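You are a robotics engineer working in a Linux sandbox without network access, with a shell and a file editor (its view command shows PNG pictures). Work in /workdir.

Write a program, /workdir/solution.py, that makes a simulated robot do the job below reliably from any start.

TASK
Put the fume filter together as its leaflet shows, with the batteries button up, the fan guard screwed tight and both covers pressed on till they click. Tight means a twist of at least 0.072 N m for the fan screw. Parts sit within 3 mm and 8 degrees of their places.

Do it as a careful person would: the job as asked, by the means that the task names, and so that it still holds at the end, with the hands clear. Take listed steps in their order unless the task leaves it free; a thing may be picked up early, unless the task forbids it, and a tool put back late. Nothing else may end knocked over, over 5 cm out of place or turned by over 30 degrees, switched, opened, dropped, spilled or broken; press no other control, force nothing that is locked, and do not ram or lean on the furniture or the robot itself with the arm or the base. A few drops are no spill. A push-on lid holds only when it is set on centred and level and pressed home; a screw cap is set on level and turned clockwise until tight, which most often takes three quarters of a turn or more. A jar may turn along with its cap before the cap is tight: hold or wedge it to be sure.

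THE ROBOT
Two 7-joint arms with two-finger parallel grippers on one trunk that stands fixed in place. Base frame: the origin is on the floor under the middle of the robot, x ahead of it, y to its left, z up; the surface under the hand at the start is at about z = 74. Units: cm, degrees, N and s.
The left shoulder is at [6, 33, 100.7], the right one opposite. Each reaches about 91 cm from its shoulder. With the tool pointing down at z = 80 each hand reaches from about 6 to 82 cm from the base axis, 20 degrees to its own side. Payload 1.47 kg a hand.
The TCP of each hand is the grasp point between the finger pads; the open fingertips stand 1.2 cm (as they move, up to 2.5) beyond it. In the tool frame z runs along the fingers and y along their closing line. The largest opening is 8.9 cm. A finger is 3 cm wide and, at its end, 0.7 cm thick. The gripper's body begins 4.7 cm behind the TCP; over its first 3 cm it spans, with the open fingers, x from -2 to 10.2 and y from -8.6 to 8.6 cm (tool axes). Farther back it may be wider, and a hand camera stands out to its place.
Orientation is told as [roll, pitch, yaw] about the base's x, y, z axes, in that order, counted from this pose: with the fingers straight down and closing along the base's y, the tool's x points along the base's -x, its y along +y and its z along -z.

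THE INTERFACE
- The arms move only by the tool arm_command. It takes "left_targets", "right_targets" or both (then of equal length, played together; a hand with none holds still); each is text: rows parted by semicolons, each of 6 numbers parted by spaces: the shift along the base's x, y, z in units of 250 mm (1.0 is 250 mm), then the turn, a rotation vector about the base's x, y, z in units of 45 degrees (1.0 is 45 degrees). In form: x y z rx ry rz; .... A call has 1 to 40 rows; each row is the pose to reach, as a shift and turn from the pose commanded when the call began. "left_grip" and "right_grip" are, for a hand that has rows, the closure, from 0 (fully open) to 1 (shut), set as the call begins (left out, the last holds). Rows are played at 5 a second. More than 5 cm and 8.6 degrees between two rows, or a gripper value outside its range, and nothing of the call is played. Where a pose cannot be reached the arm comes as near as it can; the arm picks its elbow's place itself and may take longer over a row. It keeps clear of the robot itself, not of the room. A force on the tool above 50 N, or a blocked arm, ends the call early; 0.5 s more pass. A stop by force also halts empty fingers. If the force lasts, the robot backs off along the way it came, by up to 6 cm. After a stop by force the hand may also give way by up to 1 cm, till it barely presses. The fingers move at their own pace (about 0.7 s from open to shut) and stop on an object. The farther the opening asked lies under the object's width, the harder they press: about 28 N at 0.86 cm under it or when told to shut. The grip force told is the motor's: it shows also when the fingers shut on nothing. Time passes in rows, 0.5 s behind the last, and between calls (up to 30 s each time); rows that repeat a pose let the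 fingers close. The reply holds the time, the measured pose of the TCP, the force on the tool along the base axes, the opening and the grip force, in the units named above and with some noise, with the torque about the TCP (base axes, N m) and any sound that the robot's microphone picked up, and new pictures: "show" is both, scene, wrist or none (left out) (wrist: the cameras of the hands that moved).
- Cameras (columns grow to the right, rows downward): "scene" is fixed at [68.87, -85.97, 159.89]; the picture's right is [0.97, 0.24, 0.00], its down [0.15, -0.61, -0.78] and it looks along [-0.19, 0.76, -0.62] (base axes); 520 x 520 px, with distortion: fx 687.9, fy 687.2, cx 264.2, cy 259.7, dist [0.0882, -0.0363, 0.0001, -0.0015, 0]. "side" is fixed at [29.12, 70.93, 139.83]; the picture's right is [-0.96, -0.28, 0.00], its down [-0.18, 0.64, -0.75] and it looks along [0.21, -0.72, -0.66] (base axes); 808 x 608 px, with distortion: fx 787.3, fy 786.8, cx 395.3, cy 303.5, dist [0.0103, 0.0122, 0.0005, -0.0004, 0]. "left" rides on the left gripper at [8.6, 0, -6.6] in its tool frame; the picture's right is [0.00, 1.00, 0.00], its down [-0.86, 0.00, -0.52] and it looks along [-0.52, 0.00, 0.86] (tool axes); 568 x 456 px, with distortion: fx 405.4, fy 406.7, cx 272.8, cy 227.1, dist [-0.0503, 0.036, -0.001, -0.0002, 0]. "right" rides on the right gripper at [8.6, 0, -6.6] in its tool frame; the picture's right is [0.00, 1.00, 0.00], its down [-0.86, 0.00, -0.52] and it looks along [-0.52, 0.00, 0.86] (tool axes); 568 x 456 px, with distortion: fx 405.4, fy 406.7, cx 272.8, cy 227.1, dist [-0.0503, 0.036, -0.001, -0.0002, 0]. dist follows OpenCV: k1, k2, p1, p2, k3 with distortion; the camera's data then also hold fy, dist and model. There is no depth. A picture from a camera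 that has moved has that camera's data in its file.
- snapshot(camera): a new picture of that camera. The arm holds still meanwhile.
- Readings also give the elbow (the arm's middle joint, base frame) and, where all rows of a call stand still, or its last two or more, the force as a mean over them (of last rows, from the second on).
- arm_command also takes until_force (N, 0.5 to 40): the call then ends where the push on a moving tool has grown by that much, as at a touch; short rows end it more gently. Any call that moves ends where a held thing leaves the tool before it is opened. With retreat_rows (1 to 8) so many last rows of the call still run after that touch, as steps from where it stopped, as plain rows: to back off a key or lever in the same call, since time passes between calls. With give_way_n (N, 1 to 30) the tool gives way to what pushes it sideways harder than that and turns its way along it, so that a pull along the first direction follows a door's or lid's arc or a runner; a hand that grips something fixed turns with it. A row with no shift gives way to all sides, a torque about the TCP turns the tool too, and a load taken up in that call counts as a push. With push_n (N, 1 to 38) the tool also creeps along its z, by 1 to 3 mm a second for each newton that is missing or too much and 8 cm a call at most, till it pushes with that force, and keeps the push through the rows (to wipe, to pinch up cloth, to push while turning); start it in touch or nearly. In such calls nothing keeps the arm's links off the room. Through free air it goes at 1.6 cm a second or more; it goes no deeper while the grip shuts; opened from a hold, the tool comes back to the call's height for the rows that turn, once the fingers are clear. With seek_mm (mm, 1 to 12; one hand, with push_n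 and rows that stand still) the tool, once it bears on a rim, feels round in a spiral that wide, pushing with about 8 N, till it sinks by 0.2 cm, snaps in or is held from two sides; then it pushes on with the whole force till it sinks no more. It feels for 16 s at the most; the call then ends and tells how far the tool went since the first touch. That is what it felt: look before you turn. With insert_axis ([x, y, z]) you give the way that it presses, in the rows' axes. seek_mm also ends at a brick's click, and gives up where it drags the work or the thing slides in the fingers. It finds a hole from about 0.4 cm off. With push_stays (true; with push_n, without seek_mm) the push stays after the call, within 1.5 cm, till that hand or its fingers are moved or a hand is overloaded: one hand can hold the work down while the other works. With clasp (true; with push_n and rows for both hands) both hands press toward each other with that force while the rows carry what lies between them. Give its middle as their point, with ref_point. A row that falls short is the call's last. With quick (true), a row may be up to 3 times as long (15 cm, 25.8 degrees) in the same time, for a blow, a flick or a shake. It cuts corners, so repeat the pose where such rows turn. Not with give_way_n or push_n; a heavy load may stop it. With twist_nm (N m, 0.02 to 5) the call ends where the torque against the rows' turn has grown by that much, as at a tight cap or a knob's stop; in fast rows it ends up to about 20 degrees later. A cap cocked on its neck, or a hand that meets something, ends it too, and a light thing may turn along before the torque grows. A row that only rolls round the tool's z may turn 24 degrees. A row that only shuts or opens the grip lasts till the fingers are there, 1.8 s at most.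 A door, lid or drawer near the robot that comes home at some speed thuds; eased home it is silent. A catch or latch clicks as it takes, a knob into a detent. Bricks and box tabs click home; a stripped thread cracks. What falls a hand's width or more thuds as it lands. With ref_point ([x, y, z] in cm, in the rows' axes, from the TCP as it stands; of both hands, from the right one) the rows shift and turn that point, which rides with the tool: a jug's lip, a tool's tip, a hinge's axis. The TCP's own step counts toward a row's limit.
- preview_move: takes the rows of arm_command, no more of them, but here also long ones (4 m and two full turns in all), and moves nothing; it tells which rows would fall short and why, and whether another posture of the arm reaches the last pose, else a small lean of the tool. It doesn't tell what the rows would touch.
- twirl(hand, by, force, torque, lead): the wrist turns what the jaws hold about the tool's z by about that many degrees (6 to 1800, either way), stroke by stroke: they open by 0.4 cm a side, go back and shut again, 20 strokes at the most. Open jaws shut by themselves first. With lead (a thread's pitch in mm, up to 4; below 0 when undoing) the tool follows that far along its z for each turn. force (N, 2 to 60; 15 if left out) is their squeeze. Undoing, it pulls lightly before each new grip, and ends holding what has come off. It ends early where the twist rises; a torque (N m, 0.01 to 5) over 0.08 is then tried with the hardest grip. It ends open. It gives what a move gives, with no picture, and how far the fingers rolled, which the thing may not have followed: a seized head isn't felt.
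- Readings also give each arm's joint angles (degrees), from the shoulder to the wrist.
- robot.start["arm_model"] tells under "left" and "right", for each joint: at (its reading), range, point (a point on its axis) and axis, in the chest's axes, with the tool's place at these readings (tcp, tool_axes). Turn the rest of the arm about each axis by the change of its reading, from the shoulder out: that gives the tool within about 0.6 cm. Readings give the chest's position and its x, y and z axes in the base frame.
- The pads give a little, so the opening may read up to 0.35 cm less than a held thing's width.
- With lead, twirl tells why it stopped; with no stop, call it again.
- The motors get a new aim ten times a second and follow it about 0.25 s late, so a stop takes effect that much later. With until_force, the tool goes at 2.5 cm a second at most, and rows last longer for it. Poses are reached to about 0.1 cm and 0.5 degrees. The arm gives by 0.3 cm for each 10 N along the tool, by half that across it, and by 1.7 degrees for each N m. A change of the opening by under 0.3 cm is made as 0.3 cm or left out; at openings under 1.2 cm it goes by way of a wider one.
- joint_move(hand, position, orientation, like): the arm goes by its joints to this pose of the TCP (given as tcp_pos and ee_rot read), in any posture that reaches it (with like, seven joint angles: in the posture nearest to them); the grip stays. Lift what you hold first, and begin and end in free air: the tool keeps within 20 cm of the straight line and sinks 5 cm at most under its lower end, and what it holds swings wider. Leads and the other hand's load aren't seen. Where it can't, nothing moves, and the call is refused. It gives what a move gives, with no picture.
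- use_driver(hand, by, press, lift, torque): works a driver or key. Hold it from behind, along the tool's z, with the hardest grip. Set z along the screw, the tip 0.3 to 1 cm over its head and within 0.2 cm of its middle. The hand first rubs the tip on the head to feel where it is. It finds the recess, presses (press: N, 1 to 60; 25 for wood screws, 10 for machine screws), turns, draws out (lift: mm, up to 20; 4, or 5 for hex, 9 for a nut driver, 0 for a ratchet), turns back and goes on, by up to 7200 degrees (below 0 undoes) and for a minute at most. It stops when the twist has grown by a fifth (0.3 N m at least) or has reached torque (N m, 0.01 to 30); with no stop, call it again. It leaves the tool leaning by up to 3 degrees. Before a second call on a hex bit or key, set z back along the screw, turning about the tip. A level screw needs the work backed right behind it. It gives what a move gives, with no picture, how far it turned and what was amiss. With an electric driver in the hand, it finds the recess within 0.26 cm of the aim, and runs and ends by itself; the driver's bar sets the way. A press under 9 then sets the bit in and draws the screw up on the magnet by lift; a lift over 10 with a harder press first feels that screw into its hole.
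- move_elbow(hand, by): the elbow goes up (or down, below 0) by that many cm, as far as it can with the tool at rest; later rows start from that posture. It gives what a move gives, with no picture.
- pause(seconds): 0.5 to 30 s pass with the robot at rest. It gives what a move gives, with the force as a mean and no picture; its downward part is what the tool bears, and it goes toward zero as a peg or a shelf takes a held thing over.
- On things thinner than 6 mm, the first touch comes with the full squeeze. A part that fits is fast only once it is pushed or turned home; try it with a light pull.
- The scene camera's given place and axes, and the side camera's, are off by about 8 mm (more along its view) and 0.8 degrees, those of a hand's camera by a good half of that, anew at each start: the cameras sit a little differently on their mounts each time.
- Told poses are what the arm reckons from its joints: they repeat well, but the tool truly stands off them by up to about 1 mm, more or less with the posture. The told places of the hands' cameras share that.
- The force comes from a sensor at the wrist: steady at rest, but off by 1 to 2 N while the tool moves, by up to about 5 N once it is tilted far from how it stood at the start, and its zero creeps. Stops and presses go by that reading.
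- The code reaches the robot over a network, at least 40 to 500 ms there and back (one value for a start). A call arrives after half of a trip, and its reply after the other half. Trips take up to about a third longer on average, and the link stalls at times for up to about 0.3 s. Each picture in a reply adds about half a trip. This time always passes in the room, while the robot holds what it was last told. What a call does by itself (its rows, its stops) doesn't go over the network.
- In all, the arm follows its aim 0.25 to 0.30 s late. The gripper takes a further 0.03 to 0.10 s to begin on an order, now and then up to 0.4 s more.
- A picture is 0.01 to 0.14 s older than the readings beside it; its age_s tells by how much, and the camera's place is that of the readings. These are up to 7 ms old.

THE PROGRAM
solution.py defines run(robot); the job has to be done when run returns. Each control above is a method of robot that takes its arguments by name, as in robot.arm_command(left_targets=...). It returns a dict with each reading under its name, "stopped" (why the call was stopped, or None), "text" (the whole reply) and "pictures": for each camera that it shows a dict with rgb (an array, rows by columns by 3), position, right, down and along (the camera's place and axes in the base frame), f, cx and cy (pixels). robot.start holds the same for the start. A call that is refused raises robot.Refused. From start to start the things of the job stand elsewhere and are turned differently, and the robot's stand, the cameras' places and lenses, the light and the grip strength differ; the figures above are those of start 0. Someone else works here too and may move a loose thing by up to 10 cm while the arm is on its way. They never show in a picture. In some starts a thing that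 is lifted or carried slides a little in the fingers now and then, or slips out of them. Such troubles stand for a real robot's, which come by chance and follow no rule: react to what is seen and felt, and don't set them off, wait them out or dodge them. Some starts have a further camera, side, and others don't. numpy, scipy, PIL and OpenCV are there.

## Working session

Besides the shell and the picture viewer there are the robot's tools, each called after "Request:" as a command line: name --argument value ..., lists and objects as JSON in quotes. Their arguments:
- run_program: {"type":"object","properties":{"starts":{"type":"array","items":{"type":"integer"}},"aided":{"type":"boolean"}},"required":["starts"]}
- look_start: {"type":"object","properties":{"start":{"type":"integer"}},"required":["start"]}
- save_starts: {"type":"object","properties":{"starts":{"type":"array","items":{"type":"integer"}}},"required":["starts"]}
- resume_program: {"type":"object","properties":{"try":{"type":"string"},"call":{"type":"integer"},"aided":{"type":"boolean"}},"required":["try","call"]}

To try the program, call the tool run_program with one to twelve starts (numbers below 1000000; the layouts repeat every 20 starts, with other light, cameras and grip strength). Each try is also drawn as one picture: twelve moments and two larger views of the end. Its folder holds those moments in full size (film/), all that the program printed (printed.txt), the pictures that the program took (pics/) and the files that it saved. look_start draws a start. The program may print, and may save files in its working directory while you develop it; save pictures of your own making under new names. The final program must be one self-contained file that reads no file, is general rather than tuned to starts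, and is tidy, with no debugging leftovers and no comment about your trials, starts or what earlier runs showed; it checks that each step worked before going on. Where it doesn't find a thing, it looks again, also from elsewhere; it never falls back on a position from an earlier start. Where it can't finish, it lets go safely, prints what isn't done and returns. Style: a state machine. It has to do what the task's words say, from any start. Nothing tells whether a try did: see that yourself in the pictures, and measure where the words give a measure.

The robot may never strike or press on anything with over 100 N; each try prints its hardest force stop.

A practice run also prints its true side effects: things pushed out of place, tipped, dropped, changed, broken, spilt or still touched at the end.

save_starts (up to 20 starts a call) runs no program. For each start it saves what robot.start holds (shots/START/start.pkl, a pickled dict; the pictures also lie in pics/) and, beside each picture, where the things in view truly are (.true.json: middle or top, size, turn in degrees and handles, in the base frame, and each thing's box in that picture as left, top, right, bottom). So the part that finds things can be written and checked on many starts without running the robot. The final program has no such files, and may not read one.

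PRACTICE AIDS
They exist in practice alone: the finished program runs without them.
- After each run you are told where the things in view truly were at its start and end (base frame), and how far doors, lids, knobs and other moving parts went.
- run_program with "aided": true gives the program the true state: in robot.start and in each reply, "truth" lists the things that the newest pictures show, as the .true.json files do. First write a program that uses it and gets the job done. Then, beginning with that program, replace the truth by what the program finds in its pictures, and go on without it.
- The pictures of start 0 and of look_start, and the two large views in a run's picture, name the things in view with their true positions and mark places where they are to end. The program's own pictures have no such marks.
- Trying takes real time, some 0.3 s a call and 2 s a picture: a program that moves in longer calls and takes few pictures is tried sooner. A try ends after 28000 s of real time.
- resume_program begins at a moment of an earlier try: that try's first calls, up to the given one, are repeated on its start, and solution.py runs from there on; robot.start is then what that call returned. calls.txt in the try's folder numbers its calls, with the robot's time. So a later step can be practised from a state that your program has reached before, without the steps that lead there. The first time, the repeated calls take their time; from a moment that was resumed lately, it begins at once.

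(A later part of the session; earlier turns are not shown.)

```bash
cd /workdir && cat src/c_vision.py
```

```text
# --------------------------------------------------------------------------- pictures and edges

@dataclass
class Mount:
    """How a hand's camera, fingers and base stand off their told poses, and the camera's cast."""
    camera: np.ndarray = field(default_factory=lambda: np.eye(4))
    tool: np.ndarray = field(default_factory=lambda: np.eye(4))
    base: np.ndarray = field(default_factory=lambda: np.eye(4))
    white: np.ndarray = field(default_factory=lambda: np.zeros(2))


def ramp(values, none, full):
    return np.clip((values - none) / (full - none), 0, 1)


class View:
    """One picture of a hand camera, with where it was taken."""

    def __init__(self, picture, width, mount):
        self.width, self.mount, self.shades = width, mount, None
        self.rgb = picture["rgb"].astype(np.float32)
        self.soft = cv2.GaussianBlur(self.rgb, (0, 0), 1.0)
        self.told = frame(picture["along"], picture["down"], picture["position"])
        self.focal = np.array([picture["f"], picture.get("fy", picture["f"])])
        self.centre = np.array([picture["cx"], picture["cy"]])
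        self.dist = np.array(picture.get("dist", np.zeros(5)), float)
        self.size = np.array(self.rgb.shape[1::-1])

    @property
    def pose(self):
        return self.mount.base @ self.told @ self.mount.camera

    @property
    def tool(self):
        return self.mount.base @ self.told @ inverse(LENS) @ self.mount.tool

    @property
    def eye(self):
        return self.pose[:3, 3]

    def project(self, points, camera=None):
        local = place(inverse(self.pose if camera is None else camera), points)
        flat = np.clip(local[..., :2] / np.maximum(local[..., 2:], 0.5), -1.5, 1.5)
        x, y = flat[..., 0], flat[..., 1]
        k1, k2, p1, p2, k3 = self.dist
        r2 = x * x + y * y
        radial = 1 + r2 * (k1 + r2 * (k2 + r2 * k3))
        bent = np.stack([x * radial + 2 * p1 * x * y + p2 * (r2 + 2 * x * x),
                         y * radial + 2 * p2 * x * y + p1 * (r2 + 2 * y * y)], -1)
        return bent * self.focal + self.centre

    def rays(self, pixels):
        matrix = np.array([[self.focal[0], 0, self.centre[0]],
                           [0, self.focal[1], self.centre[1]], [0, 0, 1]])
        flat = cv2.undistortPoints(np.reshape(pixels, (-1, 1, 2)).astype(float), matrix, self.dist)
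        return unit(np.c_[flat[:, 0], np.ones(len(flat))]) @ self.pose[:3, :3].T

    def on_level(self, pixels, height):
        """Where the pixels' rays meet a level plane."""
        rays = self.rays(pixels)
        return self.eye + rays * (height - self.eye[2]) / np.minimum(rays[:, 2:], -0.05)

    def sample(self, pixels, image=None):
        pixels = pixels.astype(np.float32)
        return cv2.remap(self.rgb if image is None else image, pixels[..., 0], pixels[..., 1],
                         cv2.INTER_LINEAR, borderMode=cv2.BORDER_REPLICATE)

    def inside(self, pixels, border=4):
        return ((pixels > border) & (pixels < self.size - 1 - border)).all(-1)

    def fingers(self, margin=0.2):
        inner, tip = self.width / 2, fingertip(self.width)
        links = Boxes.spanning(*((-1.6, 1.6, side * inner, side * (inner + 2), tip - 6, tip - 3.5)
                                 for side in (-1, 1)))
        return (finger_boxes(self.width) + links).grown(margin).at(self.tool)

    def outline(self, boxes):
        """A mask of the pixels that the boxes cover."""
        mask = np.zeros(self.rgb.shape[:2], np.uint8)
        for corners in self.project(boxes.corners()):
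            cv2.fillConvexPoly(mask, cv2.convexHull(np.round(corners).astype(np.int32)), 1)
        return mask

    def free(self):
        """A mask of the pixels that the hand's own fingers leave free."""
        return 1 - self.outline(self.fingers())

    @property
    def tint(self):
        """How much greener and how much bluer than red each pixel is."""
        logs = np.log(self.soft + 4)
        return logs[..., 1:] - logs[..., :1]

    def slopes(self):
        """For each of eight directions, how clearly the picture changes along it, from -1 to 1."""
        logs = np.log(self.soft + 20)
        across, down = (cv2.Sobel(logs, -1, dx, 1 - dx, scale=0.125) for dx in (1, 0))
        steep = np.array([np.sqrt(((x * across + y * down) ** 2).mean(2))
                          for x, y, _ in compass(16)[:8].astype(np.float32)])
        steep *= (steep / (steep.max(0) + 1e-6)) ** 6
        clear = np.array([cv2.GaussianBlur(layer / (layer + 0.02), (0, 0), 1.2) for layer in steep])
        return (clear - 0.6 * clear.mean(0)).astype(np.float16)

    def ground(self):
        """The rays of every fourth pixel, as a picture."""
        columns, rows = np.meshgrid(*(np.arange(1.5, end, 4) for end in self.size))
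        return self.rays(np.stack([columns, rows], -1)).reshape(*rows.shape, 3)

    def covered(self, boxes):
        """A coarse mask of the pixels that boxes cover, however far these reach out of the picture."""
        hidden = boxes.hide(self.eye, self.eye + 200 * self.ground.reshape(-1, 3))
        return cv2.resize(hidden.reshape(self.ground.shape[:2]).astype(np.float32), self.size) > 0.5


class Edges:
    """Points on edges: each with the edge's way, the normals of the two faces that meet
    there, and the way to its darker side (zero where either side may be darker).
    Between the facets of a round wall an edge shows only as part of the outline."""

    def __init__(self, rows=()):
        self.rows = np.reshape(rows, (-1, 5, 3)).astype(float)
        self.points, self.ways, self.first, self.second, self.dark = self.rows.swapaxes(0, 1)

    def __add__(self, other):
        return Edges(np.r_[self.rows, other.rows])

    def at(self, pose):
        rows = self.rows @ pose[:3, :3].T
        rows[:, 0] += pose[:3, 3]
        return Edges(rows)

    def facing(self, eye):
        """Which of the edges the body itself leaves in sight."""
        sight = unit(eye - self.points)
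        first, second = (self.first * sight).sum(1), (self.second * sight).sum(1)
        bend = 1 - (self.first * self.second).sum(1)
        shown = np.where((bend > 1e-6) & (bend < 0.2), first * second < 0, np.maximum(first, second) > 0.08)
        return shown & (np.abs((self.ways * sight).sum(1)) < 0.97)

    @classmethod
    def line(cls, start, end, first, second, dark=(0, 0, 0), spacing=0.25):
        way = np.subtract(end, start)
        length = np.linalg.norm(way)
        inset = min(0.15 / length, 0.3)
        steps = np.linspace(inset, 1 - inset, max(2, round(length / spacing)))
        return cls([(start + step * way, way / length, first, second, dark) for step in steps])

    @classmethod
    def ring(cls, middle, radius, dark=0.0, normal=Z, rim=False):
        """A level circle; dark is 1 where its inside is darker, -1 where its outside is."""
        return cls([(middle + radius * out, np.cross(Z, out), normal, out if rim else normal,
                     -dark * out) for out in compass(max(14, round(radius * 25)))])

    @classmethod
    def wall(cls, radius, low, high, dark=0.0, spacing=0.25):
        """A round wall about the z axis, dark as for a ring."""
        outs, edges = compass(36), cls()
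        for one, two in zip(outs, np.roll(outs, 1, 0)):
            out = unit(one + two)
            edges += cls.line(radius * out + low * Z, radius * out + high * Z, one, two,
                              -dark * out, spacing)
        return edges

    @classmethod
    def cylinder(cls, radius, low, high, spacing=0.25):
        return (cls.wall(radius, low, high, spacing=spacing) + cls.ring(high * Z, radius, rim=True)
                + cls.ring(low * Z, radius, normal=-Z, rim=True))

    @classmethod
    def skin(cls, loops, borders):
        """A smooth body through loops of points, which run anticlockwise and from below.
        borders gives the darker side for the loops at which its colour changes."""
        along, upward = np.roll(loops, -1, 1) - loops, np.diff(loops, axis=0)
        faces, none = unit(np.cross(along[:-1] + along[1:], upward)), np.zeros_like(upward)
        middles, along = loops + along / 2, unit(along)
        hoops = np.stack([middles[1:-1], along[1:-1], faces[1:], faces[:-1], none[1:]], 2)
        edges = (cls(np.stack([loops[:-1] + upward / 2, unit(upward), faces, np.roll(faces, 1, 1), none], 2))
                 + cls(hoops[(faces[1:] * faces[:-1]).sum(2) < 0.9995]))
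        for k, dark in borders.items():
            edges += cls(np.stack([middles[k], along[k], faces[k], faces[k], dark * upward[k]], 1))
        return edges

    @classmethod
    def rectangle(cls, middle, length, width, dark=0.0, normal=Z):
        """A level rectangle, dark as for a ring."""
        edges = cls()
        for out, along, reach, half in ((X, Y, length / 2, width / 2), (Y, X, width / 2, length / 2)):
            for side in (-1, 1):
                centre = middle + side * reach * out
                edges += cls.line(centre - half * along, centre + half * along,
                                  normal, normal, -dark * side * out)
        return edges

    @classmethod
    def box(cls, size):
        half, edges = np.diag(size) / 2, cls()
        for axis in range(3):
            for one, two in itertools.product((-1, 1), repeat=2):
                a, b = one * half[axis - 1], two * half[axis - 2]
                edges += cls.line(a + b - half[axis], a + b + half[axis], unit(a), unit(b))
        return edges


def box_skin(size, spacing=0.55):
    """Patches of a box's surface: their middles, and normals as long as their areas."""
    patches = []
    for axis, side in itertools.product(range(3), (-1, 1)):
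        counts = [1 if k == axis else max(2, round(size[k] / spacing)) for k in range(3)]
        steps = [[side / 2] if k == axis else (np.arange(n) + 0.5) / n - 0.5 for k, n in enumerate(counts)]
        normal = side * np.eye(3)[axis] * np.prod(size) / size[axis] / np.prod(counts)
        patches += [(np.multiply(step, size), normal) for step in itertools.product(*steps)]
    return np.array(patches)


def round_skin(radius, low, high, spacing=0.45, ends=True):
    """Patches of a cylinder about the z axis, as box_skin gives them."""
    count, outs = max(2, round((high - low) / spacing)), compass(12)
    patches = [(radius * out + z * Z, out * math.pi * radius * (high - low) / (6 * count))
               for z in low + (np.arange(count) + 0.5) * (high - low) / count for out in outs]
    return np.array(patches + [(0.7 * radius * out + z * Z, side * Z * math.pi * radius ** 2 / 6)
                               for z, side in ((low, -1), (high, 1)) for out in outs[::2] if ends])


@dataclass
class Marks:
    """Edge points of a model and where they were found in one view."""
    view: View
    points: np.ndarray
    pixels: np.ndarray
    normals: np.ndarray
    weights: np.ndarray

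    def errors(self, pose, camera=None):
        """How far the model's points lie off the edges found, in pixels."""
        off = self.view.project(place(pose, self.points), camera) - self.pixels
        return (off * self.normals).sum(1)

    def support(self, pose, tolerance=0.9):
        """How many of the model's points have an edge right there."""
        return float(self.weights @ (np.abs(self.errors(pose)) < tolerance))


def edge_strength(slope, darker):
    """The strength of colour slopes; zero where they darken toward the wrong side."""
    return np.sqrt((slope ** 2).mean(-1)) * (slope.sum(-1) * darker[:, None] <= 0)


def best_slide(view, pixels, normals, darker, slide):
    """The shift of up to slide pixels that lays the whole model best on the picture's edges."""
    steps = np.linspace(-slide, slide, 2 * math.ceil(slide / 1.5) + 1)
    shifts = np.stack(np.meshgrid(steps, steps), -1).reshape(-1, 2)
    some = slice(None, None, 1 + len(pixels) // 160)
    spots, normals = pixels[some, None] + shifts, normals[some, None]
    slope = (view.sample(spots + 1.2 * normals, view.soft)
             - view.sample(spots - 1.2 * normals, view.soft)) / 2.4
    strength = edge_strength(slope, darker[some])
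    merit = (strength / (strength + 3)).mean(0) * (1 - 0.04 * (shifts ** 2).sum(1) / slide ** 2)
    return shifts[merit.argmax()]


def find_marks(view, edges, pose, reach, screens, slide=0):
    """Looks across each visible edge of a model, up to reach pixels, for the picture's edge."""
    seen = edges.at(pose)
    pixels = view.project(seen.points)
    keep = seen.facing(view.eye) & view.inside(pixels)
    keep[keep] = ~screens.hide(view.eye, seen.points[keep])
    if not keep.any():
        return Marks(view, np.zeros((0, 3)), np.zeros((0, 2)), np.zeros((0, 2)), np.zeros(0))
    points, pixels = seen.points[keep], pixels[keep]
    ways = unit(view.project(points + 0.01 * seen.ways[keep]) - pixels)
    normals = ways[:, ::-1] * (1, -1)
    darker = np.sign(((view.project(points + 0.01 * seen.dark[keep]) - pixels) * normals).sum(1))
    if slide:
        pixels = pixels + best_slide(view, pixels, normals, darker, slide)
    steps = np.arange(-reach - 3, reach + 3.01, 0.5)
    across = pixels[:, None] + steps[None, :, None] * normals[:, None]
    profile = sum(view.sample(across + beside * ways[:, None]) for beside in (-2, -0.7, 0.7, 2)) / 4
    strength = edge_strength(2 * ndimage.gaussian_filter1d(profile, 1.6, axis=1, order=1), darker)
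    peaks = (strength >= np.roll(strength, 1, 1)) & (strength > np.roll(strength, -1, 1))
    merit = np.sqrt(strength) * np.exp(-0.8 * (steps / reach) ** 2) * peaks * (np.abs(steps) <= reach)
    best, each = np.clip(merit.argmax(1), 1, len(steps) - 2), np.arange(len(points))
    before, top, after = (strength[each, best + k] for k in (-1, 0, 1))
    offset = steps[best] + 0.25 * np.clip((after - before) / (2 * top - before - after + 1e-6), -1, 1)
    weights = np.clip((top - 0.6) / 2.5, 0, 1) * (merit[each, best] > 0)
    return Marks(view, edges.points[keep], pixels + offset[:, None] * normals, normals, weights)


def robust_solve(errors_of, weights, spreads, scale, prior=None, rounds=3):
    """Gauss-Newton for small steps that make the errors (pixels) least, with outliers
    beyond about scale left out. Each step is drawn to -prior as if known to its spread."""
    spreads = np.asarray(spreads, float)
    prior = np.zeros(len(spreads)) if prior is None else prior
    errors = errors_of(np.zeros(len(spreads)))
    slopes = np.column_stack([(errors_of(1e-3 * way) - errors) / 1e-3 for way in np.eye(len(spreads))])
    step = np.zeros(len(spreads))
    for _ in range(rounds):
        trust = weights / (1 + ((errors + slopes @ step) / scale) ** 2) ** 2
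        step = np.linalg.solve(slopes.T * trust @ slopes + np.diag(spreads ** -2.0),
                               -slopes.T * trust @ errors - prior / spreads ** 2)
    return step


FAR = ((5, 25), (4, 8), (3, 0), (3, 0), (2, 0), (2, 0))  # rounds of a fit: reach and slide
NEAR = ((4, 7), (4, 0), (3, 0), (2, 0))


@dataclass
class Fit:
    pose: np.ndarray
    marks: list

    @property
    def count(self):
        return sum(len(marks.points) for marks in self.marks)

    @property
    def share(self):
        """The share of the model's visible edges that the pictures bear out."""
        return sum(marks.support(self.pose) for marks in self.marks) / max(self.count, 12)


def fit_pose(views, edges, guess, spreads, rounds, screens=Boxes(), pivot=None):
    """Moves a model from a guess till its edges lie on the pictures'. The guess is good to its
    spreads along and about the axes of pivot: by default the base's axes at the model's middle."""
    pivot = shift(*guess[:3, 3]) if pivot is None else pivot
    local, step = inverse(pivot) @ guess, np.zeros(6)
    for reach, slide in rounds:
        marks = [find_marks(view, edges, pivot @ nudge(step) @ local, reach, screens + view.fingers(), slide)
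                 for view in views]
        step = step + robust_solve(
            lambda more: np.concatenate([m.errors(pivot @ nudge(step + more) @ local) for m in marks]),
            np.concatenate([m.weights for m in marks]), spreads, 30 if slide else reach / 2.5, step)
    return Fit(pivot @ nudge(step) @ local, marks)
```

```bash
cd /workdir && cat src/d_things.py
```

```text
# --------------------------------------------------------------------------- the things
# The housing's frame lies in the middle of its deck, with x toward the fan.

DECK = 78.5            # where the search for the housing begins
BOARD_TOP, TABLE_TOP, COLLAR = -3.6, -4.5, 0.4
FAN_X, SCREW_Y, WELL_X, WELL_Y = 5.5, 2.7, -7.4, 1.2
SLOTS = ((-4.4, 1.08), (-2.5, 1.68), (-0.3, 1.68))
SLOT_LENGTH = 4.68


def housing_edges():
    edges = Edges.rectangle(np.zeros(3), 18.4, 8.0) + Edges.ring(FAN_X * X, 1.99, 1)
    for side in (-1, 1):
        edges += Edges.ring(np.array([FAN_X, side * SCREW_Y, 0]), 0.245, 1)
        edges += Edges.ring(np.array([WELL_X, side * WELL_Y, COLLAR]), 0.935, 1)
    for x, width in SLOTS:
        edges += Edges.rectangle(np.array([x, 0, COLLAR]), width, SLOT_LENGTH, 1)
    return edges


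HOUSING_EDGES = housing_edges()
HOUSING_BOXES = Boxes.spanning((-9.2, 9.2, -4, 4, BOARD_TOP, 0), (-5.2, 1.0, -2.6, 2.6, 0, COLLAR),
                               (-8.7, -6.1, -2.45, 2.45, 0, COLLAR),
                               (2.65, 8.35, -2, 2, 0, COLLAR), (4, 7, -3.75, 3.75, 0, COLLAR))
BOARD = (-33, 33, -22, 11)
BOARD_BOXES = Boxes.spanning((*BOARD, TABLE_TOP, BOARD_TOP))
BENCH_BOXES = BOARD_BOXES + Boxes.spanning((-80, 80, -60, 60, -12, TABLE_TOP))
BLOCK_BOXES = Boxes.spanning(  # the wooden blocks that are fixed to the board
    (-10.05, 10.05, -3.5, -1.5, BOARD_TOP, -2.9), (-10.05, 10.05, 1.5, 3.5, BOARD_TOP, -2.9),
    (-8.7, -6.7, -4.85, 4.85, BOARD_TOP, -2.9), (6.7, 8.7, -4.85, 4.85, BOARD_TOP, -2.9),
    (13.6, 19.4, -9.7, -7.3, BOARD_TOP, -2.3), (25.3, 27.7, -10.7, -8.3, BOARD_TOP, -0.6),
    (-27.7, -27.05, -7.2, -4.8, BOARD_TOP, -2.5), (-25.95, -25.3, -7.2, -4.8, BOARD_TOP, -2.5))
LEAFLET_WIDTH, LEAFLET_LENGTH, LEAFLET_SLOPE = 42.0, 30.0, 62.0
LEAFLET_BOXES = Boxes.spanning((-LEAFLET_WIDTH / 2, LEAFLET_WIDTH / 2, 0, LEAFLET_LENGTH, -1.5, 0))


@dataclass(eq=False)
class Grip:
    """A way to hold a part: the tool's pose in its frame, with the fingertips level with the
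    point that is gripped; they go from least to most deeper."""
    pose: np.ndarray
    width: float
    least: float
    most: float
    cost: float
    fits: bool = False  # good for fitting the part into its seat

    @property
    def tilt(self):
        return angle_between(self.pose[:3, 2], -Z)

    def tool(self, depth):
        return self.pose @ shift(z=depth - fingertip(self.width))


def approach(across, tilt, offset=0.0, height=0.0, skew=0.0, lean=0.0):
    """The tool on an upright part: closing along one of its axes, tilted about that axis, turned by
    skew and tilted again by lean. It passes the point at a height on the part's axis by offset."""
    return frame(-Z, across, height * Z) @ turn(Y, -tilt) @ turn(Z, skew) @ turn(Y, -lean) @ shift(-offset)


@dataclass(eq=False)
class Kind:
    name: str
    count: int
    size: tuple
    colours: tuple  # names of Shades, the most telling first
    edges: Edges
    skin: np.ndarray
    boxes: Boxes
    turns: list  # the rotations that leave it the same
    rests: list  # the rotations in which it stays on a level surface, the handiest first
    grips: list
    tell: Edges = Edges()  # the edges that tell its top from its foot
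    trust: float = 0.15    # how much its colours count against its edges

    @property
    def is_round(self):
        return self.turns is ROUND

    def hull(self):
        """The points on which it may rest."""
        return self.edges.points[::1 + len(self.edges.points) // 250]

    def resting(self, rest):
        """Its pose over a level surface on which it rests in this rotation."""
        return raised(rest, -place(rest, self.edges.points)[:, 2].min())


UPRIGHT, FLAT, ON_EDGE, UPSIDE_DOWN = np.eye(4), turn(Y, 90), turn(X, 90), turn(X, 180)
ROUND = [turn(Z, yaw) for yaw in range(0, 360, 15)]
HALF_TURN = [UPRIGHT, turn(Z, 180)]
ANY_END = HALF_TURN + [UPSIDE_DOWN, turn(Y, 180)]
HEAD, SCREW_TIP = 1.05, -1.3  # the middle of a screw's head and its tip, along the screw


def block_grips(size, bite, fitting, axes=(0, 1)):
    """Grips of a block, at least bite deep; fitting gives the cost of each axis that may fit it."""
    least, most = bite - size[2] / 2, min(size[2] / 2, 2.4 - size[2] / 2)
    grips = [Grip(approach((X, Y)[axis], 0, offset), size[axis], least, most,
                  fitting.get(axis, 0.5) + abs(offset), axis in fitting)
             for axis in axes for offset in (0, 0.4, -0.4)]
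    poses = [(approach((X, Y)[axis], side * tilt, offset), 1 + tilt / 30 + abs(offset))
             for axis in axes for side in (1, -1) for offset in (0, 0.6, -0.6)
             for tilt in (20, 35, 45, 60, 90, 120, 135, 180)]
    poses += [(approach((X, Y)[axis], 90, skew=skew, lean=lean), 5 + abs(lean) / 30)
              for axis in axes for skew in (90, -90) for lean in (0, 20, -20)]
    for pose, cost in poses:
        _, width, length = np.abs(pose[:3, :3].T) @ size
        grips.append(Grip(pose, width, bite - length / 2, min(0.6, 3.4 - length / 2), cost))
    return grips


def screw_grips():
    """A screw is fitted with its head in the pads' corner: so it goes from lying to upright in one move.
    The other grips only move it, and hold it by the head or from end to end."""
    grips = [Grip(approach(Y, tilt, -1.17, HEAD), 0.9, 0.15, 0.3, abs(tilt - 30) / 20, True)
             for tilt in (24, 28, 33, 38)]
    slants = [(0, offset) for offset in (0, 0.8, -0.8, 1.25, -1.25)] + [
        (side * lean, side * 1.15) for lean in (12, 24, 40, 56) for side in (1, -1)]
    for (lean, offset), side in itertools.product(slants, (1, -1)):
        cost = 1 + abs(lean) / 20 + abs(offset) / 4
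        grips += [Grip(approach(Y, side * 84, offset, HEAD, skew, lean), 0.9, 0.1, 0.47, cost + abs(skew) / 15)
                  for skew in (0, 20, -20, 40, -40)]
        grips += [Grip(approach(Y, 84, offset, 0, side * 90, lean), 2.6, 0.1, 0.47, cost + 4)]
    return grips


def block(name, count, size, colours, turns, bite, fitting, marks=Edges(), tell=Edges()):
    rests = [UPRIGHT, FLAT, ON_EDGE] + [UPSIDE_DOWN] * (turns is HALF_TURN)
    return Kind(name, count, size, colours, Edges.box(np.array(size) - 0.02) + marks, box_skin(size),
                Boxes(np.zeros(3), np.eye(3), np.array(size) / 2), turns, rests,
                block_grips(size, bite, fitting), tell=tell)


def cap(name, size, colours, bite, fitting, marks=Edges()):
    hollow = Edges.rectangle(-size[2] / 2 * Z, size[0] - 0.45, size[1] - 0.45, 1, -Z)
    return block(name, 1, size, colours, HALF_TURN, bite, fitting, marks, hollow)


def opening_edges(top, *rings):
    """The openings in the top of the fan or its guard."""
    edges = Edges.ring(top * Z, 2.1, 1)
    for radius, dark in rings:
        edges += Edges.ring(top * Z, radius, dark)
    for side in (-1, 1):
        edges += Edges.ring(np.array([0, side * SCREW_Y, top]), 0.305, 1)
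    return edges


BATTERY = Kind("battery", 2, (1.8, 1.8, 5.2), ("green",),
               Edges.cylinder(0.9, -2.57, 2.42) + Edges.ring(2.45 * Z, 0.69),
               round_skin(0.9, -2.6, 2.45, ends=False), Boxes.rod(0.9, -2.6, 2.6), ROUND,
               [UPRIGHT, FLAT, UPSIDE_DOWN], block_grips((1.8, 1.8, 5.2), 1.0, {1: 0}, (1,)),
               tell=Edges.ring(2.6 * Z, 0.28, rim=True) + Edges.wall(0.28, 2.45, 2.6))
FILTER = block("yellow filter", 1, (1.0, 4.6, 5.2), ("yellow",), ANY_END, 1.0, {0: 0, 1: 0.6})
FILTER.skin = FILTER.skin[(np.abs(FILTER.skin[:, 0, 1:]) > (1.9, 2.2)).any(1)]  # its frame alone is yellow
CARTRIDGE = block("carbon cartridge", 2, (1.6, 4.6, 5.2), ("dark",), ANY_END, 1.0, {1: 0})
FAN = block("fan", 1, (5.0, 6.8, 1.4), ("orange", "dark"), HALF_TURN, 0.6, {0: 0, 1: 0.2}, opening_edges(0.7))
GUARD = cap("fan guard", (5.6, 7.4, 0.9), ("grille",), 0.45, {0: 0, 1: 0.2},
            opening_edges(0.45, (1.73, -1), (1.5, 1), (1.17, -1), (0.95, 1)))
GUARD.skin = round_skin(2.0, -0.45, 0.45)[-12:]  # the grille alone tells it from the table
BLUE_COVER = cap("blue cover", (6.7, 5.7, 2.4), ("blue",), 1.0, {1: 0})
GREEN_COVER = cap("green cover", (3.1, 5.4, 2.4), ("green",), 1.0, {1: 0})
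SCREW = Kind("screw", 2, (0.9, 0.9, 2.6), ("shiny",),
             Edges.cylinder(0.45, 0.82, 1.28, 0.1) + Edges.wall(0.24, -1.2, 0.8, spacing=0.12)
             + Edges.ring(SCREW_TIP * Z, 0.16, normal=-Z, rim=True),
             np.r_[round_skin(0.45, 0.8, 1.3, 0.2), round_skin(0.24, SCREW_TIP, 0.8, 0.2, False)],
             Boxes.rod(0.45, 0.8, 1.3) + Boxes.rod(0.24, SCREW_TIP, 0.8), ROUND,
             [turn(Y, 84), UPSIDE_DOWN], screw_grips(), trust=0.3)


def handle_edges():
    """The driver's handle: square with round corners, black between a yellow collar and cap."""
    heights = np.array([-0.25, 0.05, 0.3, 0.77, 1.0, 1.25, 1.5, 1.8, 2.1, 2.4, 2.7, 3.0, 3.3, 3.6,
                        3.95, 4.25, 4.45, 4.6, 4.69, 4.74])
    radii = np.array([1.24, 1.34, 1.31, 1.25, 1.32, 1.41, 1.47, 1.54, 1.57, 1.59, 1.59, 1.59, 1.59, 1.6,
                      1.61, 1.53, 1.34, 1.07, 0.58, 0.02])
    outs = compass(36)
    outs = outs / (np.abs(outs) ** 2.8).sum(1, keepdims=True) ** (1 / 2.8) * (0.97, 1.03, 1)
    return Edges.skin(radii[:, None, None] * outs + heights[:, None, None] * Z, {3: 1, 14: -1})


DRIVER_TIP = -4.75
DRIVER = Kind("screwdriver", 1, (3.1, 3.3, 9.5), ("yellow", "dark"),
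              handle_edges() + Edges.cylinder(0.25, DRIVER_TIP + 0.4, -0.3),
              np.r_[round_skin(1.6, 1.3, 4.6, 0.6), round_skin(1.3, -0.25, 1.3, 0.6, False)],
              Boxes.rod(1.7, 1.4, 4.75) + Boxes.rod(1.35, -0.3, 1.4) + Boxes.rod(0.3, DRIVER_TIP, -0.3),
              HALF_TURN, [turn(Y, 88), turn(X, 88)],
              [Grip(approach(across, tilt, 0, 2.9), width, 1.0 - abs(tilt) / 60, 2.2 - abs(tilt) / 40,
                    abs(tilt) / 20, abs(tilt) < 90)
               for across, width in ((X, 3.1), (Y, 3.3)) for tilt in (0, 30, -30, 45, -45, 60, -60, 90, -90)])
KINDS = (DRIVER, FAN, BLUE_COVER, GREEN_COVER, GUARD, BATTERY, CARTRIDGE, FILTER, SCREW)  # as searched for
STAND = shift(26.5, -9.5, BOARD_TOP - DRIVER_TIP)


@dataclass(eq=False)
class Part:
    kind: Kind
    pose: np.ndarray
    fitted: bool = False

    @property
    def boxes(self):
        return self.kind.boxes.at(self.pose)
```

```bash
cd /workdir && cat src/e_calibration.py src/f_search.py
```

```text
# --------------------------------------------------------------------------- calibration

def finger_edges():
    """The outline of the open fingers as the hand's camera sees it, in the tool frame."""
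    edges = Edges()
    for side in (-1, 1):
        for start, end, dark in FINGER_OUTLINE:
            start, end = (np.add(p, (0, OPEN / 2, fingertip(OPEN))) * (1, side, 1) for p in (start, end))
            edges += Edges.line(start, end, X, -Z, dark * (1, side, 1), 0.1)
    return edges


FINGER_OUTLINE = (((-1.1, 0, -0.095), (1.1, 0, -0.095), -Z), ((-1.48, 0, -0.4), (-1.48, 0, -3.0), X),
                  ((1.6, 0.675, -0.4), (1.6, 0.675, -1.7), -Y), ((1.45, 0.2, -0.082), (1.45, 0.7, -0.082), -Z))
FINGER_EDGES = finger_edges()


def plan_view(view, pose, half_size, scale):
    """A view laid flat on the xy plane of a pose, and where that shows something."""
    xs, ys = (np.arange(-half, half + 1e-6, 1 / scale) for half in half_size)
    points = place(pose, np.stack([*np.meshgrid(xs, ys), np.zeros((len(ys), len(xs)))], -1))
    pixels = view.project(points)
    return view.sample(pixels, view.soft), view.inside(pixels) & (view.sample(pixels, view.free) > 0)


def spot_housing(view):
    """The housing's rough pose in a view and how well it matches, from 0 to 1."""
    scale, half = 5, 34
    middle = view.on_level(view.centre, DECK)[0]
    picture, shown = plan_view(view, shift(*middle), (half, half), scale)
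    shade = np.log(picture[..., 2] + 10)
    shade = np.where(shown, shade, np.median(shade[shown])).astype(np.float32)
    x, y = np.meshgrid(np.arange(-50, 51) / scale, np.arange(-24, 25) / scale)
    pattern = np.where((np.abs(x) < 9.2) & (np.abs(y) < 4), 1.0, 0.5)
    pattern[(np.hypot(x - FAN_X, y) < 2) | (np.hypot(x - WELL_X, np.abs(y) - WELL_Y) < 0.94)] = 0.2
    for slot_x, width in SLOTS:
        pattern[(np.abs(x - slot_x) < width / 2) & (np.abs(y) < SLOT_LENGTH / 2)] = 0.0
    pattern = cv2.GaussianBlur(pattern.astype(np.float32), (0, 0), 0.8)
    grain = np.random.default_rng(0).normal(0, 0.03, shade.shape).astype(np.float32)
    best = (None, 0.0)
    for yaw in range(0, 360, 5):
        spin = cv2.getRotationMatrix2D((half * scale, half * scale), yaw, 1)
        turned = cv2.warpAffine(shade, spin, shade.shape, borderMode=cv2.BORDER_REPLICATE) + grain
        _, match, _, (column, row) = cv2.minMaxLoc(
            cv2.matchTemplate(turned, pattern, cv2.TM_CCOEFF_NORMED))
        if match > best[1]:
            offset = shift((column + 50) / scale - half, (row + 24) / scale - half)
            best = (shift(*middle) @ turn(Z, yaw) @ offset, match)
    return best


def mark_housing(view, housing):
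    """The housing's edges in a view whose camera may sit well off its told place."""
    guesses = [view.pose @ nudge((0, 0, depth, 0, 0, roll)) @ inverse(view.pose) @ housing
               for depth in (-0.7, 0, 0.7) for roll in (-1, 0, 1)]
    fits = [fit_pose([view], HOUSING_EDGES, guess, (3,) * 6, FAR, view.fingers(0.6)) for guess in guesses]
    return max(fits, key=lambda fit: fit.share)


def calibrate(views, housing):
    """Sets one hand's mount from its views of the housing and of its own open fingers.
    Returns the housing's pose, or None where too few views show it."""
    mount = views[0].mount
    fits = [mark_housing(view, housing) for view in views]
    seen = [fit.marks[0] for fit in fits if fit.share > 0.75 and fit.count > 200]
    if len(seen) < 4:
        return None

    spreads = np.ravel([(0.6,) * 6, (0.1, 0.1, 0.04, 0.03, 0.03, 0.1), (2, 2, 1, 0.1, 0.1, 3)]
                       + [(0.04,) * 3 + (0.08,) * 3] * len(seen))

    def errors(values, fingers):
        camera, tool, pose, *wobbles = (nudge(step) for step in values.reshape(-1, 6))
        return np.concatenate(
            [marks.errors(housing @ pose, marks.view.told @ camera @ wobble)
             for marks, wobble in zip(seen, wobbles)]
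            + [marks.errors(inverse(LENS) @ tool, camera) for marks in fingers])

    def improved(values, scale, fingers):
        weights = np.concatenate([marks.weights for marks in seen + fingers])
        values = values + robust_solve(lambda more: errors(values + more, fingers),
                                       weights, spreads, scale, values)
        mount.camera, mount.tool = nudge(values[:6]), nudge(values[6:12])
        return values

    values = np.zeros(len(spreads))
    for scale in (100, 20, 3, 1):
        values = improved(values, scale, [])
    for reach, slide in ((8, 16), (8, 0), (5, 0), (3, 0), (2, 0)):
        fingers = [find_marks(view, FINGER_EDGES, view.tool, reach, Boxes(), slide) for view in views]
        values = improved(values, 0.7 * reach, fingers)
    deck = place(housing, [[(x, y, 0) for x in range(-8, 3) for y in (-3.3, 3.3)]])
    mount.white = np.median([marks.view.sample(marks.view.project(deck), marks.view.tint)[0]
                             for marks in seen], (0, 1))
    return housing @ nudge(values[12:18])


def spot_leaflet(views, housing):
    """The pose of the leaflet's foot: the first long edge behind the board. None if there is none."""
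    scale, half, found = 10, (36, 3), []
    for yaw in np.arange(-4, 4.1, 0.5):
        strip = housing @ shift(0, 15, TABLE_TOP) @ turn(Z, yaw)
        steps = shown = 0
        for view in views:
            picture, seen = plan_view(view, strip, half, scale)
            shade, seen = np.log(picture.mean(2) + 4), seen[3:] & seen[:-3]
            steps, shown = steps + seen * np.clip(shade[3:] - shade[:-3], -0.15, 0.15), shown + seen
        runs = ndimage.uniform_filter1d(steps / np.maximum(shown, 1), int(LEAFLET_WIDTH * scale), 1, mode="constant")
        runs *= np.linspace(1.25, 0.75, len(runs))[:, None]
        row, column = np.unravel_index(runs.argmax(), runs.shape)
        found.append((runs.max(), strip @ shift(column / scale - half[0], (row + 1.5) / scale - half[1])))
    strength, foot = max(found, key=lambda entry: entry[0])
    return foot @ turn(X, LEAFLET_SLOPE) if strength > 0.03 else None



# --------------------------------------------------------------------------- finding the parts

class Trouble(Exception):
    """A step did not work out."""


class World:
    """What is known of the bench."""

    def __init__(self):
        self.housing = self.leaflet = None
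        self.parts = []

    def level(self, height):
        return self.housing[2, 3] + height

    def loose(self, kind):
        return [part for part in self.parts if part.kind is kind and not part.fitted]

    def follow(self, view, without, screens):
        """The board may slide: moves the housing, and the parts with it, to where a view shows it."""
        fit = fit_pose([view], HOUSING_EDGES, self.housing, (0.15, 0.15, 1e-3, 1e-3, 1e-3, 0.25), NEAR,
                       sum((part.boxes.grown(0.1) for part in self.parts if part is not without), screens))
        if fit.share > 0.5 and fit.count > 50:
            for part in self.parts:
                part.pose = fit.pose @ inverse(self.housing) @ part.pose
            self.housing = fit.pose

    def stands_plainly(self, part):
        """Whether a part stands upright and wholly on the board."""
        corners = part.boxes.at(inverse(self.housing)).corners().reshape(-1, 3)
        low, high = corners.min(0), corners.max(0)
        return (part.pose[2, 2] > 0.999 and abs(low[2] - BOARD_TOP) < 0.2
                and (low[:2] > BOARD[::2]).all() and (high[:2] < BOARD[1::2]).all())

    def fixtures(self, without=None):
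        """The blocks, the housing and the parts that are in their seats."""
        return sum((part.boxes for part in self.parts if part.fitted and part is not without),
                   (HOUSING_BOXES + BLOCK_BOXES).at(self.housing))

    def things(self, without=None):
        """All that stands on the bench."""
        boxes = self.fixtures(without) + LEAFLET_BOXES.at(self.leaflet)
        return sum((part.boxes for part in self.parts if not part.fitted and part is not without), boxes)

    def screens(self, without=None):
        """What may hide a part's edges."""
        return (self.things(without) + BOARD_BOXES.at(self.housing)).grown(-0.08)

    def floor(self, points, without=None):
        """The height of what lies under each point, loose parts aside."""
        x, y, _ = np.moveaxis(place(inverse(self.housing), points), -1, 0)
        corners = (self.fixtures(without).at(inverse(self.housing)) + BOARD_BOXES).corners()
        height = np.full(x.shape, TABLE_TOP)
        for low, high in zip(corners.min(1), corners.max(1)):
            over = (x > low[0]) & (x < high[0]) & (y > low[1]) & (y < high[1])
            height[over] = np.maximum(height[over], high[2])
        return self.level(height)

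    def within(self, points):
        """Which points lie on or round the board, and before the leaflet."""
        x, y, _ = np.moveaxis(place(inverse(self.housing), points), -1, 0)
        along, _, before = np.moveaxis(place(inverse(self.leaflet), points), -1, 0)
        return ((x > BOARD[0] - 12) & (x < BOARD[1] + 14) & (y > BOARD[2] - 5) & (y < BOARD[3] + 12)
                & ((before > 0.1) | (np.abs(along) > LEAFLET_WIDTH / 2 + 1)))


class Shades:
    """For each pixel of a view, from 0 to 1, how well it fits the look of each kind of part."""

    def __init__(self, view, world):
        self.free = view.free > 0
        self.greener, self.bluer = np.moveaxis(view.tint - view.mount.white.astype(np.float32), 2, 0).copy()
        self.light = np.log(view.soft.max(2) + 10)
        plain = np.log(view.rgb.mean(2) + 10)
        self.detail = np.abs(cv2.GaussianBlur(plain, (0, 0), 0.6) - cv2.GaussianBlur(plain, (0, 0), 1.6))
        self.scale = view.focal[0] / (view.eye[2] - world.level(BOARD_TOP))  # pixels to a cm
        self.housing = view.outline(HOUSING_BOXES.at(world.housing)) > 0
        self.wood = view.covered(BOARD_BOXES.at(world.housing)) & ~self.housing
        self.table = ~(self.wood | self.housing | view.covered(LEAFLET_BOXES.at(world.leaflet)))

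    def usual(self, image, surface):
        chosen = surface & self.free
        return np.percentile(image[chosen], 60) if chosen.any() else 0.0

    def thin(self, image, across):
        """By how much streaks and spots up to so many cm across stand over their ground."""
        disc = cv2.getStructuringElement(cv2.MORPH_ELLIPSE, (2 * round(across * self.scale / 2) + 1,) * 2)
        return cv2.morphologyEx(image, cv2.MORPH_TOPHAT, disc)

    def green(self):
        return ramp(self.greener - 0.6 * self.bluer, 0.13, 0.24) * ramp(self.greener, 0.06, 0.18)

    def blue(self):
        return ramp(self.bluer, 0.28, 0.45) * ramp(self.bluer - self.greener, 0.1, 0.25)

    def yellow(self):
        return ramp(self.bluer - 1.3 * self.greener, -0.38, -0.58)

    def orange(self):
        return ramp(self.greener - 0.25 * self.bluer, -0.14, -0.22)

    def grey(self):
        """Neither coloured nor wood."""
        wood = min(self.usual(self.bluer, self.wood), -0.3)
        return (ramp(self.bluer, wood + 0.05, wood + 0.2) * (1 - self.blue)
                * ramp(self.greener - self.bluer, 0.3, 0.2) * (1 - self.green))

    def dark(self):
        darker = self.wood.astype(np.float32)
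        for surface in (self.housing, self.table):
            darker[surface] = ramp(self.light[surface] - self.usual(self.light, surface), -0.1, -0.45)
        return self.grey * darker

    def grille(self):
        slots = cv2.GaussianBlur(self.thin(-self.light, 0.6), (0, 0), 0.4 * self.scale)
        return ramp(slots, 0.03, 0.15) * cv2.GaussianBlur(self.grey, (0, 0), 0.4 * self.scale)

    def shiny(self):
        detail = cv2.GaussianBlur(self.detail, (0, 0), 1.1)
        busy = ramp(detail - 1.3 * np.median(detail), 0.003, 0.025)
        corners = cv2.cornerMinEigenVal(self.light, 2 * round(0.8 * self.scale) + 1)
        compact = ramp(np.sqrt(np.maximum(corners, 0)) * self.scale, 0.08, 0.25)  # no part of a long line
        gleam = np.where(self.wood, self.thin(self.bluer, 1.5), 0.5 * self.thin(self.light, 1.3))
        return compact * (0.4 * busy + 0.6 * ramp(gleam, 0.03, 0.25) * np.minimum(1, 0.3 + 2 * busy))


def off_rest(kind, pose):
    """How many degrees a pose leans from the nearest in which the part rests on a level surface."""
    return angle_between(nearest_up(kind, pose), pose[2, :3])


def nearest_up(kind, pose):
    """The part's own axis that would point up if it settled from this pose."""
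    if kind.is_round:
        ups = [np.r_[unit(pose[2, :2] + 1e-9) * np.linalg.norm(rest[2, :2]), rest[2, 2]] for rest in kind.rests]
    else:
        ups = [(rest @ spin)[2, :3] for rest in kind.rests for spin in kind.turns]
    return max(ups, key=lambda up: up @ pose[2, :3])


def is_level(kind, pose):
    return off_rest(kind, pose) < 1.5


class Search:
    """Looks for one kind of part in some views: first by its colours, then by its edges."""

    def __init__(self, world, kind, views, without=None):
        self.world, self.kind, self.views, self.without = world, kind, views, without
        self.screens = world.screens(without)
        self.votes = {view: self.votes_of(view, kind.colours) for view in views}

    def votes_of(self, view, colours):
        """For each pixel, from -1 to 1, whether it shows such a part; 0 where it cannot tell."""
        view.shades = view.shades or Shades(view, self.world)
        likeness = np.max([getattr(view.shades, colour) for colour in colours], 0)
        known = sum((part.boxes for part in self.world.parts if part is not self.without),
                    BLOCK_BOXES.at(self.world.housing))
        clear = view.free * (1 - view.outline(known.grown(0.1)))
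        return cv2.GaussianBlur(((2 * likeness - 1) * clear).astype(np.float32), (0, 0), 0.8)

    def seeds(self, most, thorough):
        """The patches that look most like the part: a point of each, and from where it was seen."""
        found, span = [], sorted(self.kind.size)[1]
        for view in self.views:
            votes = self.votes[view] if thorough else (
                self.votes_of(view, self.kind.colours[:1]) * (view.shades.wood + 0.6 * view.shades.table))
            votes = np.maximum(votes, 0)[::2, ::2]
            blur = max(0.25 * span, 0.35) * view.shades.scale / 2
            weight = cv2.GaussianBlur(votes, (0, 0), blur) - 0.8 * cv2.GaussianBlur(votes, (0, 0), 3 * blur)
            peaks = (weight == ndimage.maximum_filter(weight, int(2 * blur) + 3)) & (weight > 0.02)
            pixels = [2 * pixel for pixel in np.argwhere(peaks)[:, ::-1] if view.inside(2 * pixel, 12)]
            for column, row in pixels:
                point = view.on_level((column, row), self.world.level(BOARD_TOP + min(self.kind.size) / 2))[0]
                found.append((weight[row // 2, column // 2], point, view.eye))
        seeds = []
        for _, point, eye in sorted(found, key=lambda entry: -entry[0]):
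            if self.world.within(point) and all(np.linalg.norm(point - other) > 0.4 * span + 1 for other, _ in seeds):
                seeds.append((point, eye))
        return seeds[:most]

    def best_views(self, point, most=4):
        """The nearest views that show a point."""
        shown = [view for view in self.views if view.inside(view.project(point), 15)
                 and not (view.fingers() + self.screens).hide(view.eye, point[None])[0]]
        return sorted(shown, key=lambda view: np.linalg.norm(view.eye - point))[:most]

    def attitudes(self, leaning):
        """Rotations to try: the part's rests, or else the leans between them, at all yaws."""
        kind = self.kind
        if leaning:
            leans = (22, 45, 68) + (112, 135) * (kind in (SCREW, DRIVER))
            rests = [turn(axis, lean) for axis in (Y, X)[:2 - kind.is_round] for lean in leans]
        else:
            rests = kind.rests[:2 if kind.is_round else 3]
        upright = [kind.is_round and abs(rest[2, 2]) > 0.99 for rest in rests]
        whole = leaning or kind in (SCREW, DRIVER)
        return [turn(Z, yaw) @ rest for rest, same in zip(rests, upright)
                for yaw in range(0, 1 if same else 360 if whole else 180, 15 if leaning else 10)]

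    def levels(self, point, eye):
        """The heights of the surfaces on which a part that is seen along this ray may rest."""
        heights = self.world.level(np.arange(TABLE_TOP, 4, 0.5))
        ray = eye + np.outer((heights - eye[2]) / (point[2] - eye[2]), point - eye)
        points = ray[:, None] + 1.2 * compass(4)
        floors = self.world.floor(points, self.without)
        over = points[..., 2] - floors
        return np.unique(np.round(floors[(over > 0) & (over < max(self.kind.size) / 2 + 0.5)], 2))[:3]

    def evidence(self, pose, view, shifts):
        """How well a view's edges and colours bear out a pose, for each of some shifts of it."""
        middle = pose[:3, 3]
        edges, skin = self.kind.edges.at(pose), self.kind.skin @ pose[:3, :3].T
        areas = skin[:, 1] @ unit(view.eye - middle)
        some, patches = (np.flatnonzero(shown) for shown in (edges.facing(view.eye), areas > 0))
        some, patches = some[::1 + len(some) // 70], patches[::1 + len(patches) // 50]
        points, count = np.r_[edges.points[some], middle + skin[patches, 0]], len(some)
        pixels = view.project(points)
        ways = view.project(points[:count] + 0.01 * edges.ways[some]) - pixels[:count]
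        layers = np.round(np.arctan2(ways[:, 0], -ways[:, 1]) * 8 / np.pi).astype(int) % 8
        shown = view.inside(pixels) & ~self.screens.hide(view.eye, points + 0.03 * (view.eye - points))
        moves = view.project(middle + shifts) - view.project(middle)
        columns, rows = (np.clip((pixels[:, None, k] + moves[:, k] + 0.5).astype(int), 0, view.size[k] - 1)
                         for k in (0, 1))
        shown = shown[:, None] * view.free[rows, columns]
        edged = view.slopes[layers[:, None], rows[:count], columns[:count]].astype(float) * shown[:count]
        coloured = self.votes[view][rows[count:], columns[count:]] * shown[count:]
        return edged.mean(0) + self.kind.trust * areas[patches] @ coloured / (areas[patches].sum() + 1e-6)

    def guesses(self, point, eye, views, leaning, most=5):
        """The poses near a seed that the views bear out best."""
        steps = np.linspace(-1, 1, 17) * (0.4 + max(self.kind.size) / 4.5)
        shifts = np.array([(x, y, 0) for x in steps for y in steps])
        found = []
        for level, attitude in itertools.product(self.levels(point, eye), self.attitudes(leaning)):
            height = level - place(attitude, self.kind.hull)[:, 2].min()
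            pose = placed_at(attitude, eye + (point - eye) * (height - eye[2]) / (point[2] - eye[2]))
            merits = sum(self.evidence(pose, view, shifts) for view in views)
            found.append((merits.max(), shift(*shifts[merits.argmax()]) @ pose))
        found.sort(key=lambda entry: -entry[0])
        return [pose for merit, pose in found[:most] if merit > 0.6 * found[0][0]]

    def polished(self, pose, views, leaning):
        """A guess moved in ever smaller steps to where the evidence is greatest, and its merit."""
        slants = range(-leaning, leaning + 1)
        ways = np.array(list(itertools.product(range(-3, 4), range(-3, 4), slants)))
        for size in (1.0, 0.6, 0.35, 0.2):
            tries, shifts = [], 0.1 * size * ways
            for yaw, lean in itertools.product((0, -1, 1), slants):
                spin = turn(Z, 5 * size * yaw) @ turn(np.cross(Z, pose[:3, 2]) + 1e-9, 9 * size * lean)
                turned = placed_at(spin @ pose, pose[:3, 3])
                merits = sum(self.evidence(turned, view, shifts) for view in views) / len(views)
                tries.append((merits.max(), shift(*shifts[merits.argmax()]) @ turned))
            merit, pose = max(tries, key=lambda entry: entry[0])
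        return pose, 2 * merit

    def levelled(self, pose):
        """The nearest pose in which the part rests on a level surface."""
        way = pose[:3, :3] @ nearest_up(self.kind, pose)
        level = placed_at(turn(np.cross(way, Z) + 1e-9, angle_between(way, Z)) @ pose, pose[:3, 3])
        floors = self.world.floor(pose[:3, 3] + 0.3 * compass(4), self.without)
        drops = floors - place(level, self.kind.edges.points)[:, 2].min()
        return raised(level, drops[np.abs(drops).argmin()])

    def fitted(self, guess, views, spreads):
        """A guess moved onto the edges in the views, and its merit from 0 to 1."""
        fit = fit_pose(views, self.kind.edges, guess, spreads, NEAR + ((2, 0),), self.screens)
        skin, votes, areas = self.kind.skin @ fit.pose[:3, :3].T, 0.0, 1e-6
        for view in views:
            pixels = view.project(fit.pose[:3, 3] + skin[:, 0])
            shown = np.maximum(skin[:, 1] @ unit(view.eye - fit.pose[:3, 3]), 0) * view.inside(pixels)
            votes, areas = votes + shown @ view.sample(pixels[None], self.votes[view])[0], areas + shown.sum()
        return fit.pose, fit.share * (0.75 + 0.25 * votes / areas)

    def track(self, pose, views):
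        """A known pose brought up to date, and its merit. Its height and lean are kept."""
        if self.kind is SCREW:
            return self.polished(pose, views, False)
        loose = 0.1 if is_level(self.kind, pose) else 2.0
        return self.fitted(pose, views, (0.4, 0.4, 0.02 + loose / 20, loose, loose, 6))

    def refined(self, guess, views):
        """The best pose near a guess, and its merit; lying level unless the views speak against it."""
        if self.kind is SCREW:
            found = [self.polished(guess, views, not is_level(SCREW, guess))]
        else:
            found = [self.fitted(guess, views, (0.4, 0.4, 0.15, 5, 5, 8))]
        if 0 < off_rest(self.kind, found[0][0]) < 20:
            found.append(self.track(self.levelled(found[0][0]), views))
        return max(found, key=self.rank)

    def rank(self, entry):
        """A merit, less what makes the pose unlikely."""
        pose, merit = entry
        if self.kind.boxes.at(pose).grown(-0.2).gap(self.screens) < 0:
            return merit - 1
        return (merit - 0.07 * (not is_level(self.kind, pose))
                - 0.05 * (abs(nearest_up(self.kind, pose)[2] ** 2 - self.kind.rests[0][2, 2] ** 2) > 0.5))

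    def righted(self, pose, views):
        """The pose or its turn upside down, whichever the telling edges bear out better."""
        def telling(candidate):
            fit = Fit(candidate, [find_marks(view, self.kind.tell, candidate, 3, self.screens + view.fingers())
                                  for view in views])
            return sum(marks.support(candidate, 1.5) for marks in fit.marks) - 0.4 * fit.count + candidate[2, 2]
        flips = [] if self.kind in (SCREW, DRIVER) else [pose @ UPSIDE_DOWN]
        return max([pose] + flips, key=telling)

    def around(self, point, eye, thorough=True):
        """The best pose near a seed and its rank, or None."""
        views, found = self.best_views(point), []
        for leaning in (False, True) if views else ():
            best = max(map(self.rank, found), default=0.0)
            clear = len(self.levels(point, eye)) == 1
            if not leaning or (best < 0.72 and (thorough or not clear)):
                found += [self.refined(guess, views) for guess in self.guesses(point, eye, views[:3], leaning)]
        best = max(found, key=self.rank, default=None)
        return best and (best[0], self.rank(best) - 0.2 * (len(views) == 1))

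    def best(self, thorough, shunned=()):
        """The likeliest pose of such a part and its rank, or None."""
        found = []
        for point, eye in self.seeds(12 if thorough else 6, thorough):
            entry = self.around(point, eye, thorough)
            if entry and all(distance(entry[0], pose) > 1.5 for pose in shunned):
                found.append(entry)
                if entry[1] > 0.6 and is_level(self.kind, entry[0]):
                    break
        return max(found, key=lambda entry: entry[1], default=None)



    def near(self, point):
        """The likeliest pose of such a part at or round a point and its rank, or None."""
        found = self.around(point, self.views[0].eye)
        others = self.best(True) if not found or found[1] < 0.65 else None
        return max(filter(None, (found, others)), key=lambda entry: entry[1], default=None)

    def standing(self, pose):
        """The best turn of an upright pose about its axis, and its merit."""
        views = self.best_views(pose[:3, 3])
        return max((self.track(pose @ turn(Z, yaw), views) for yaw in range(-30, 150, 20)), key=lambda entry: entry[1])
```

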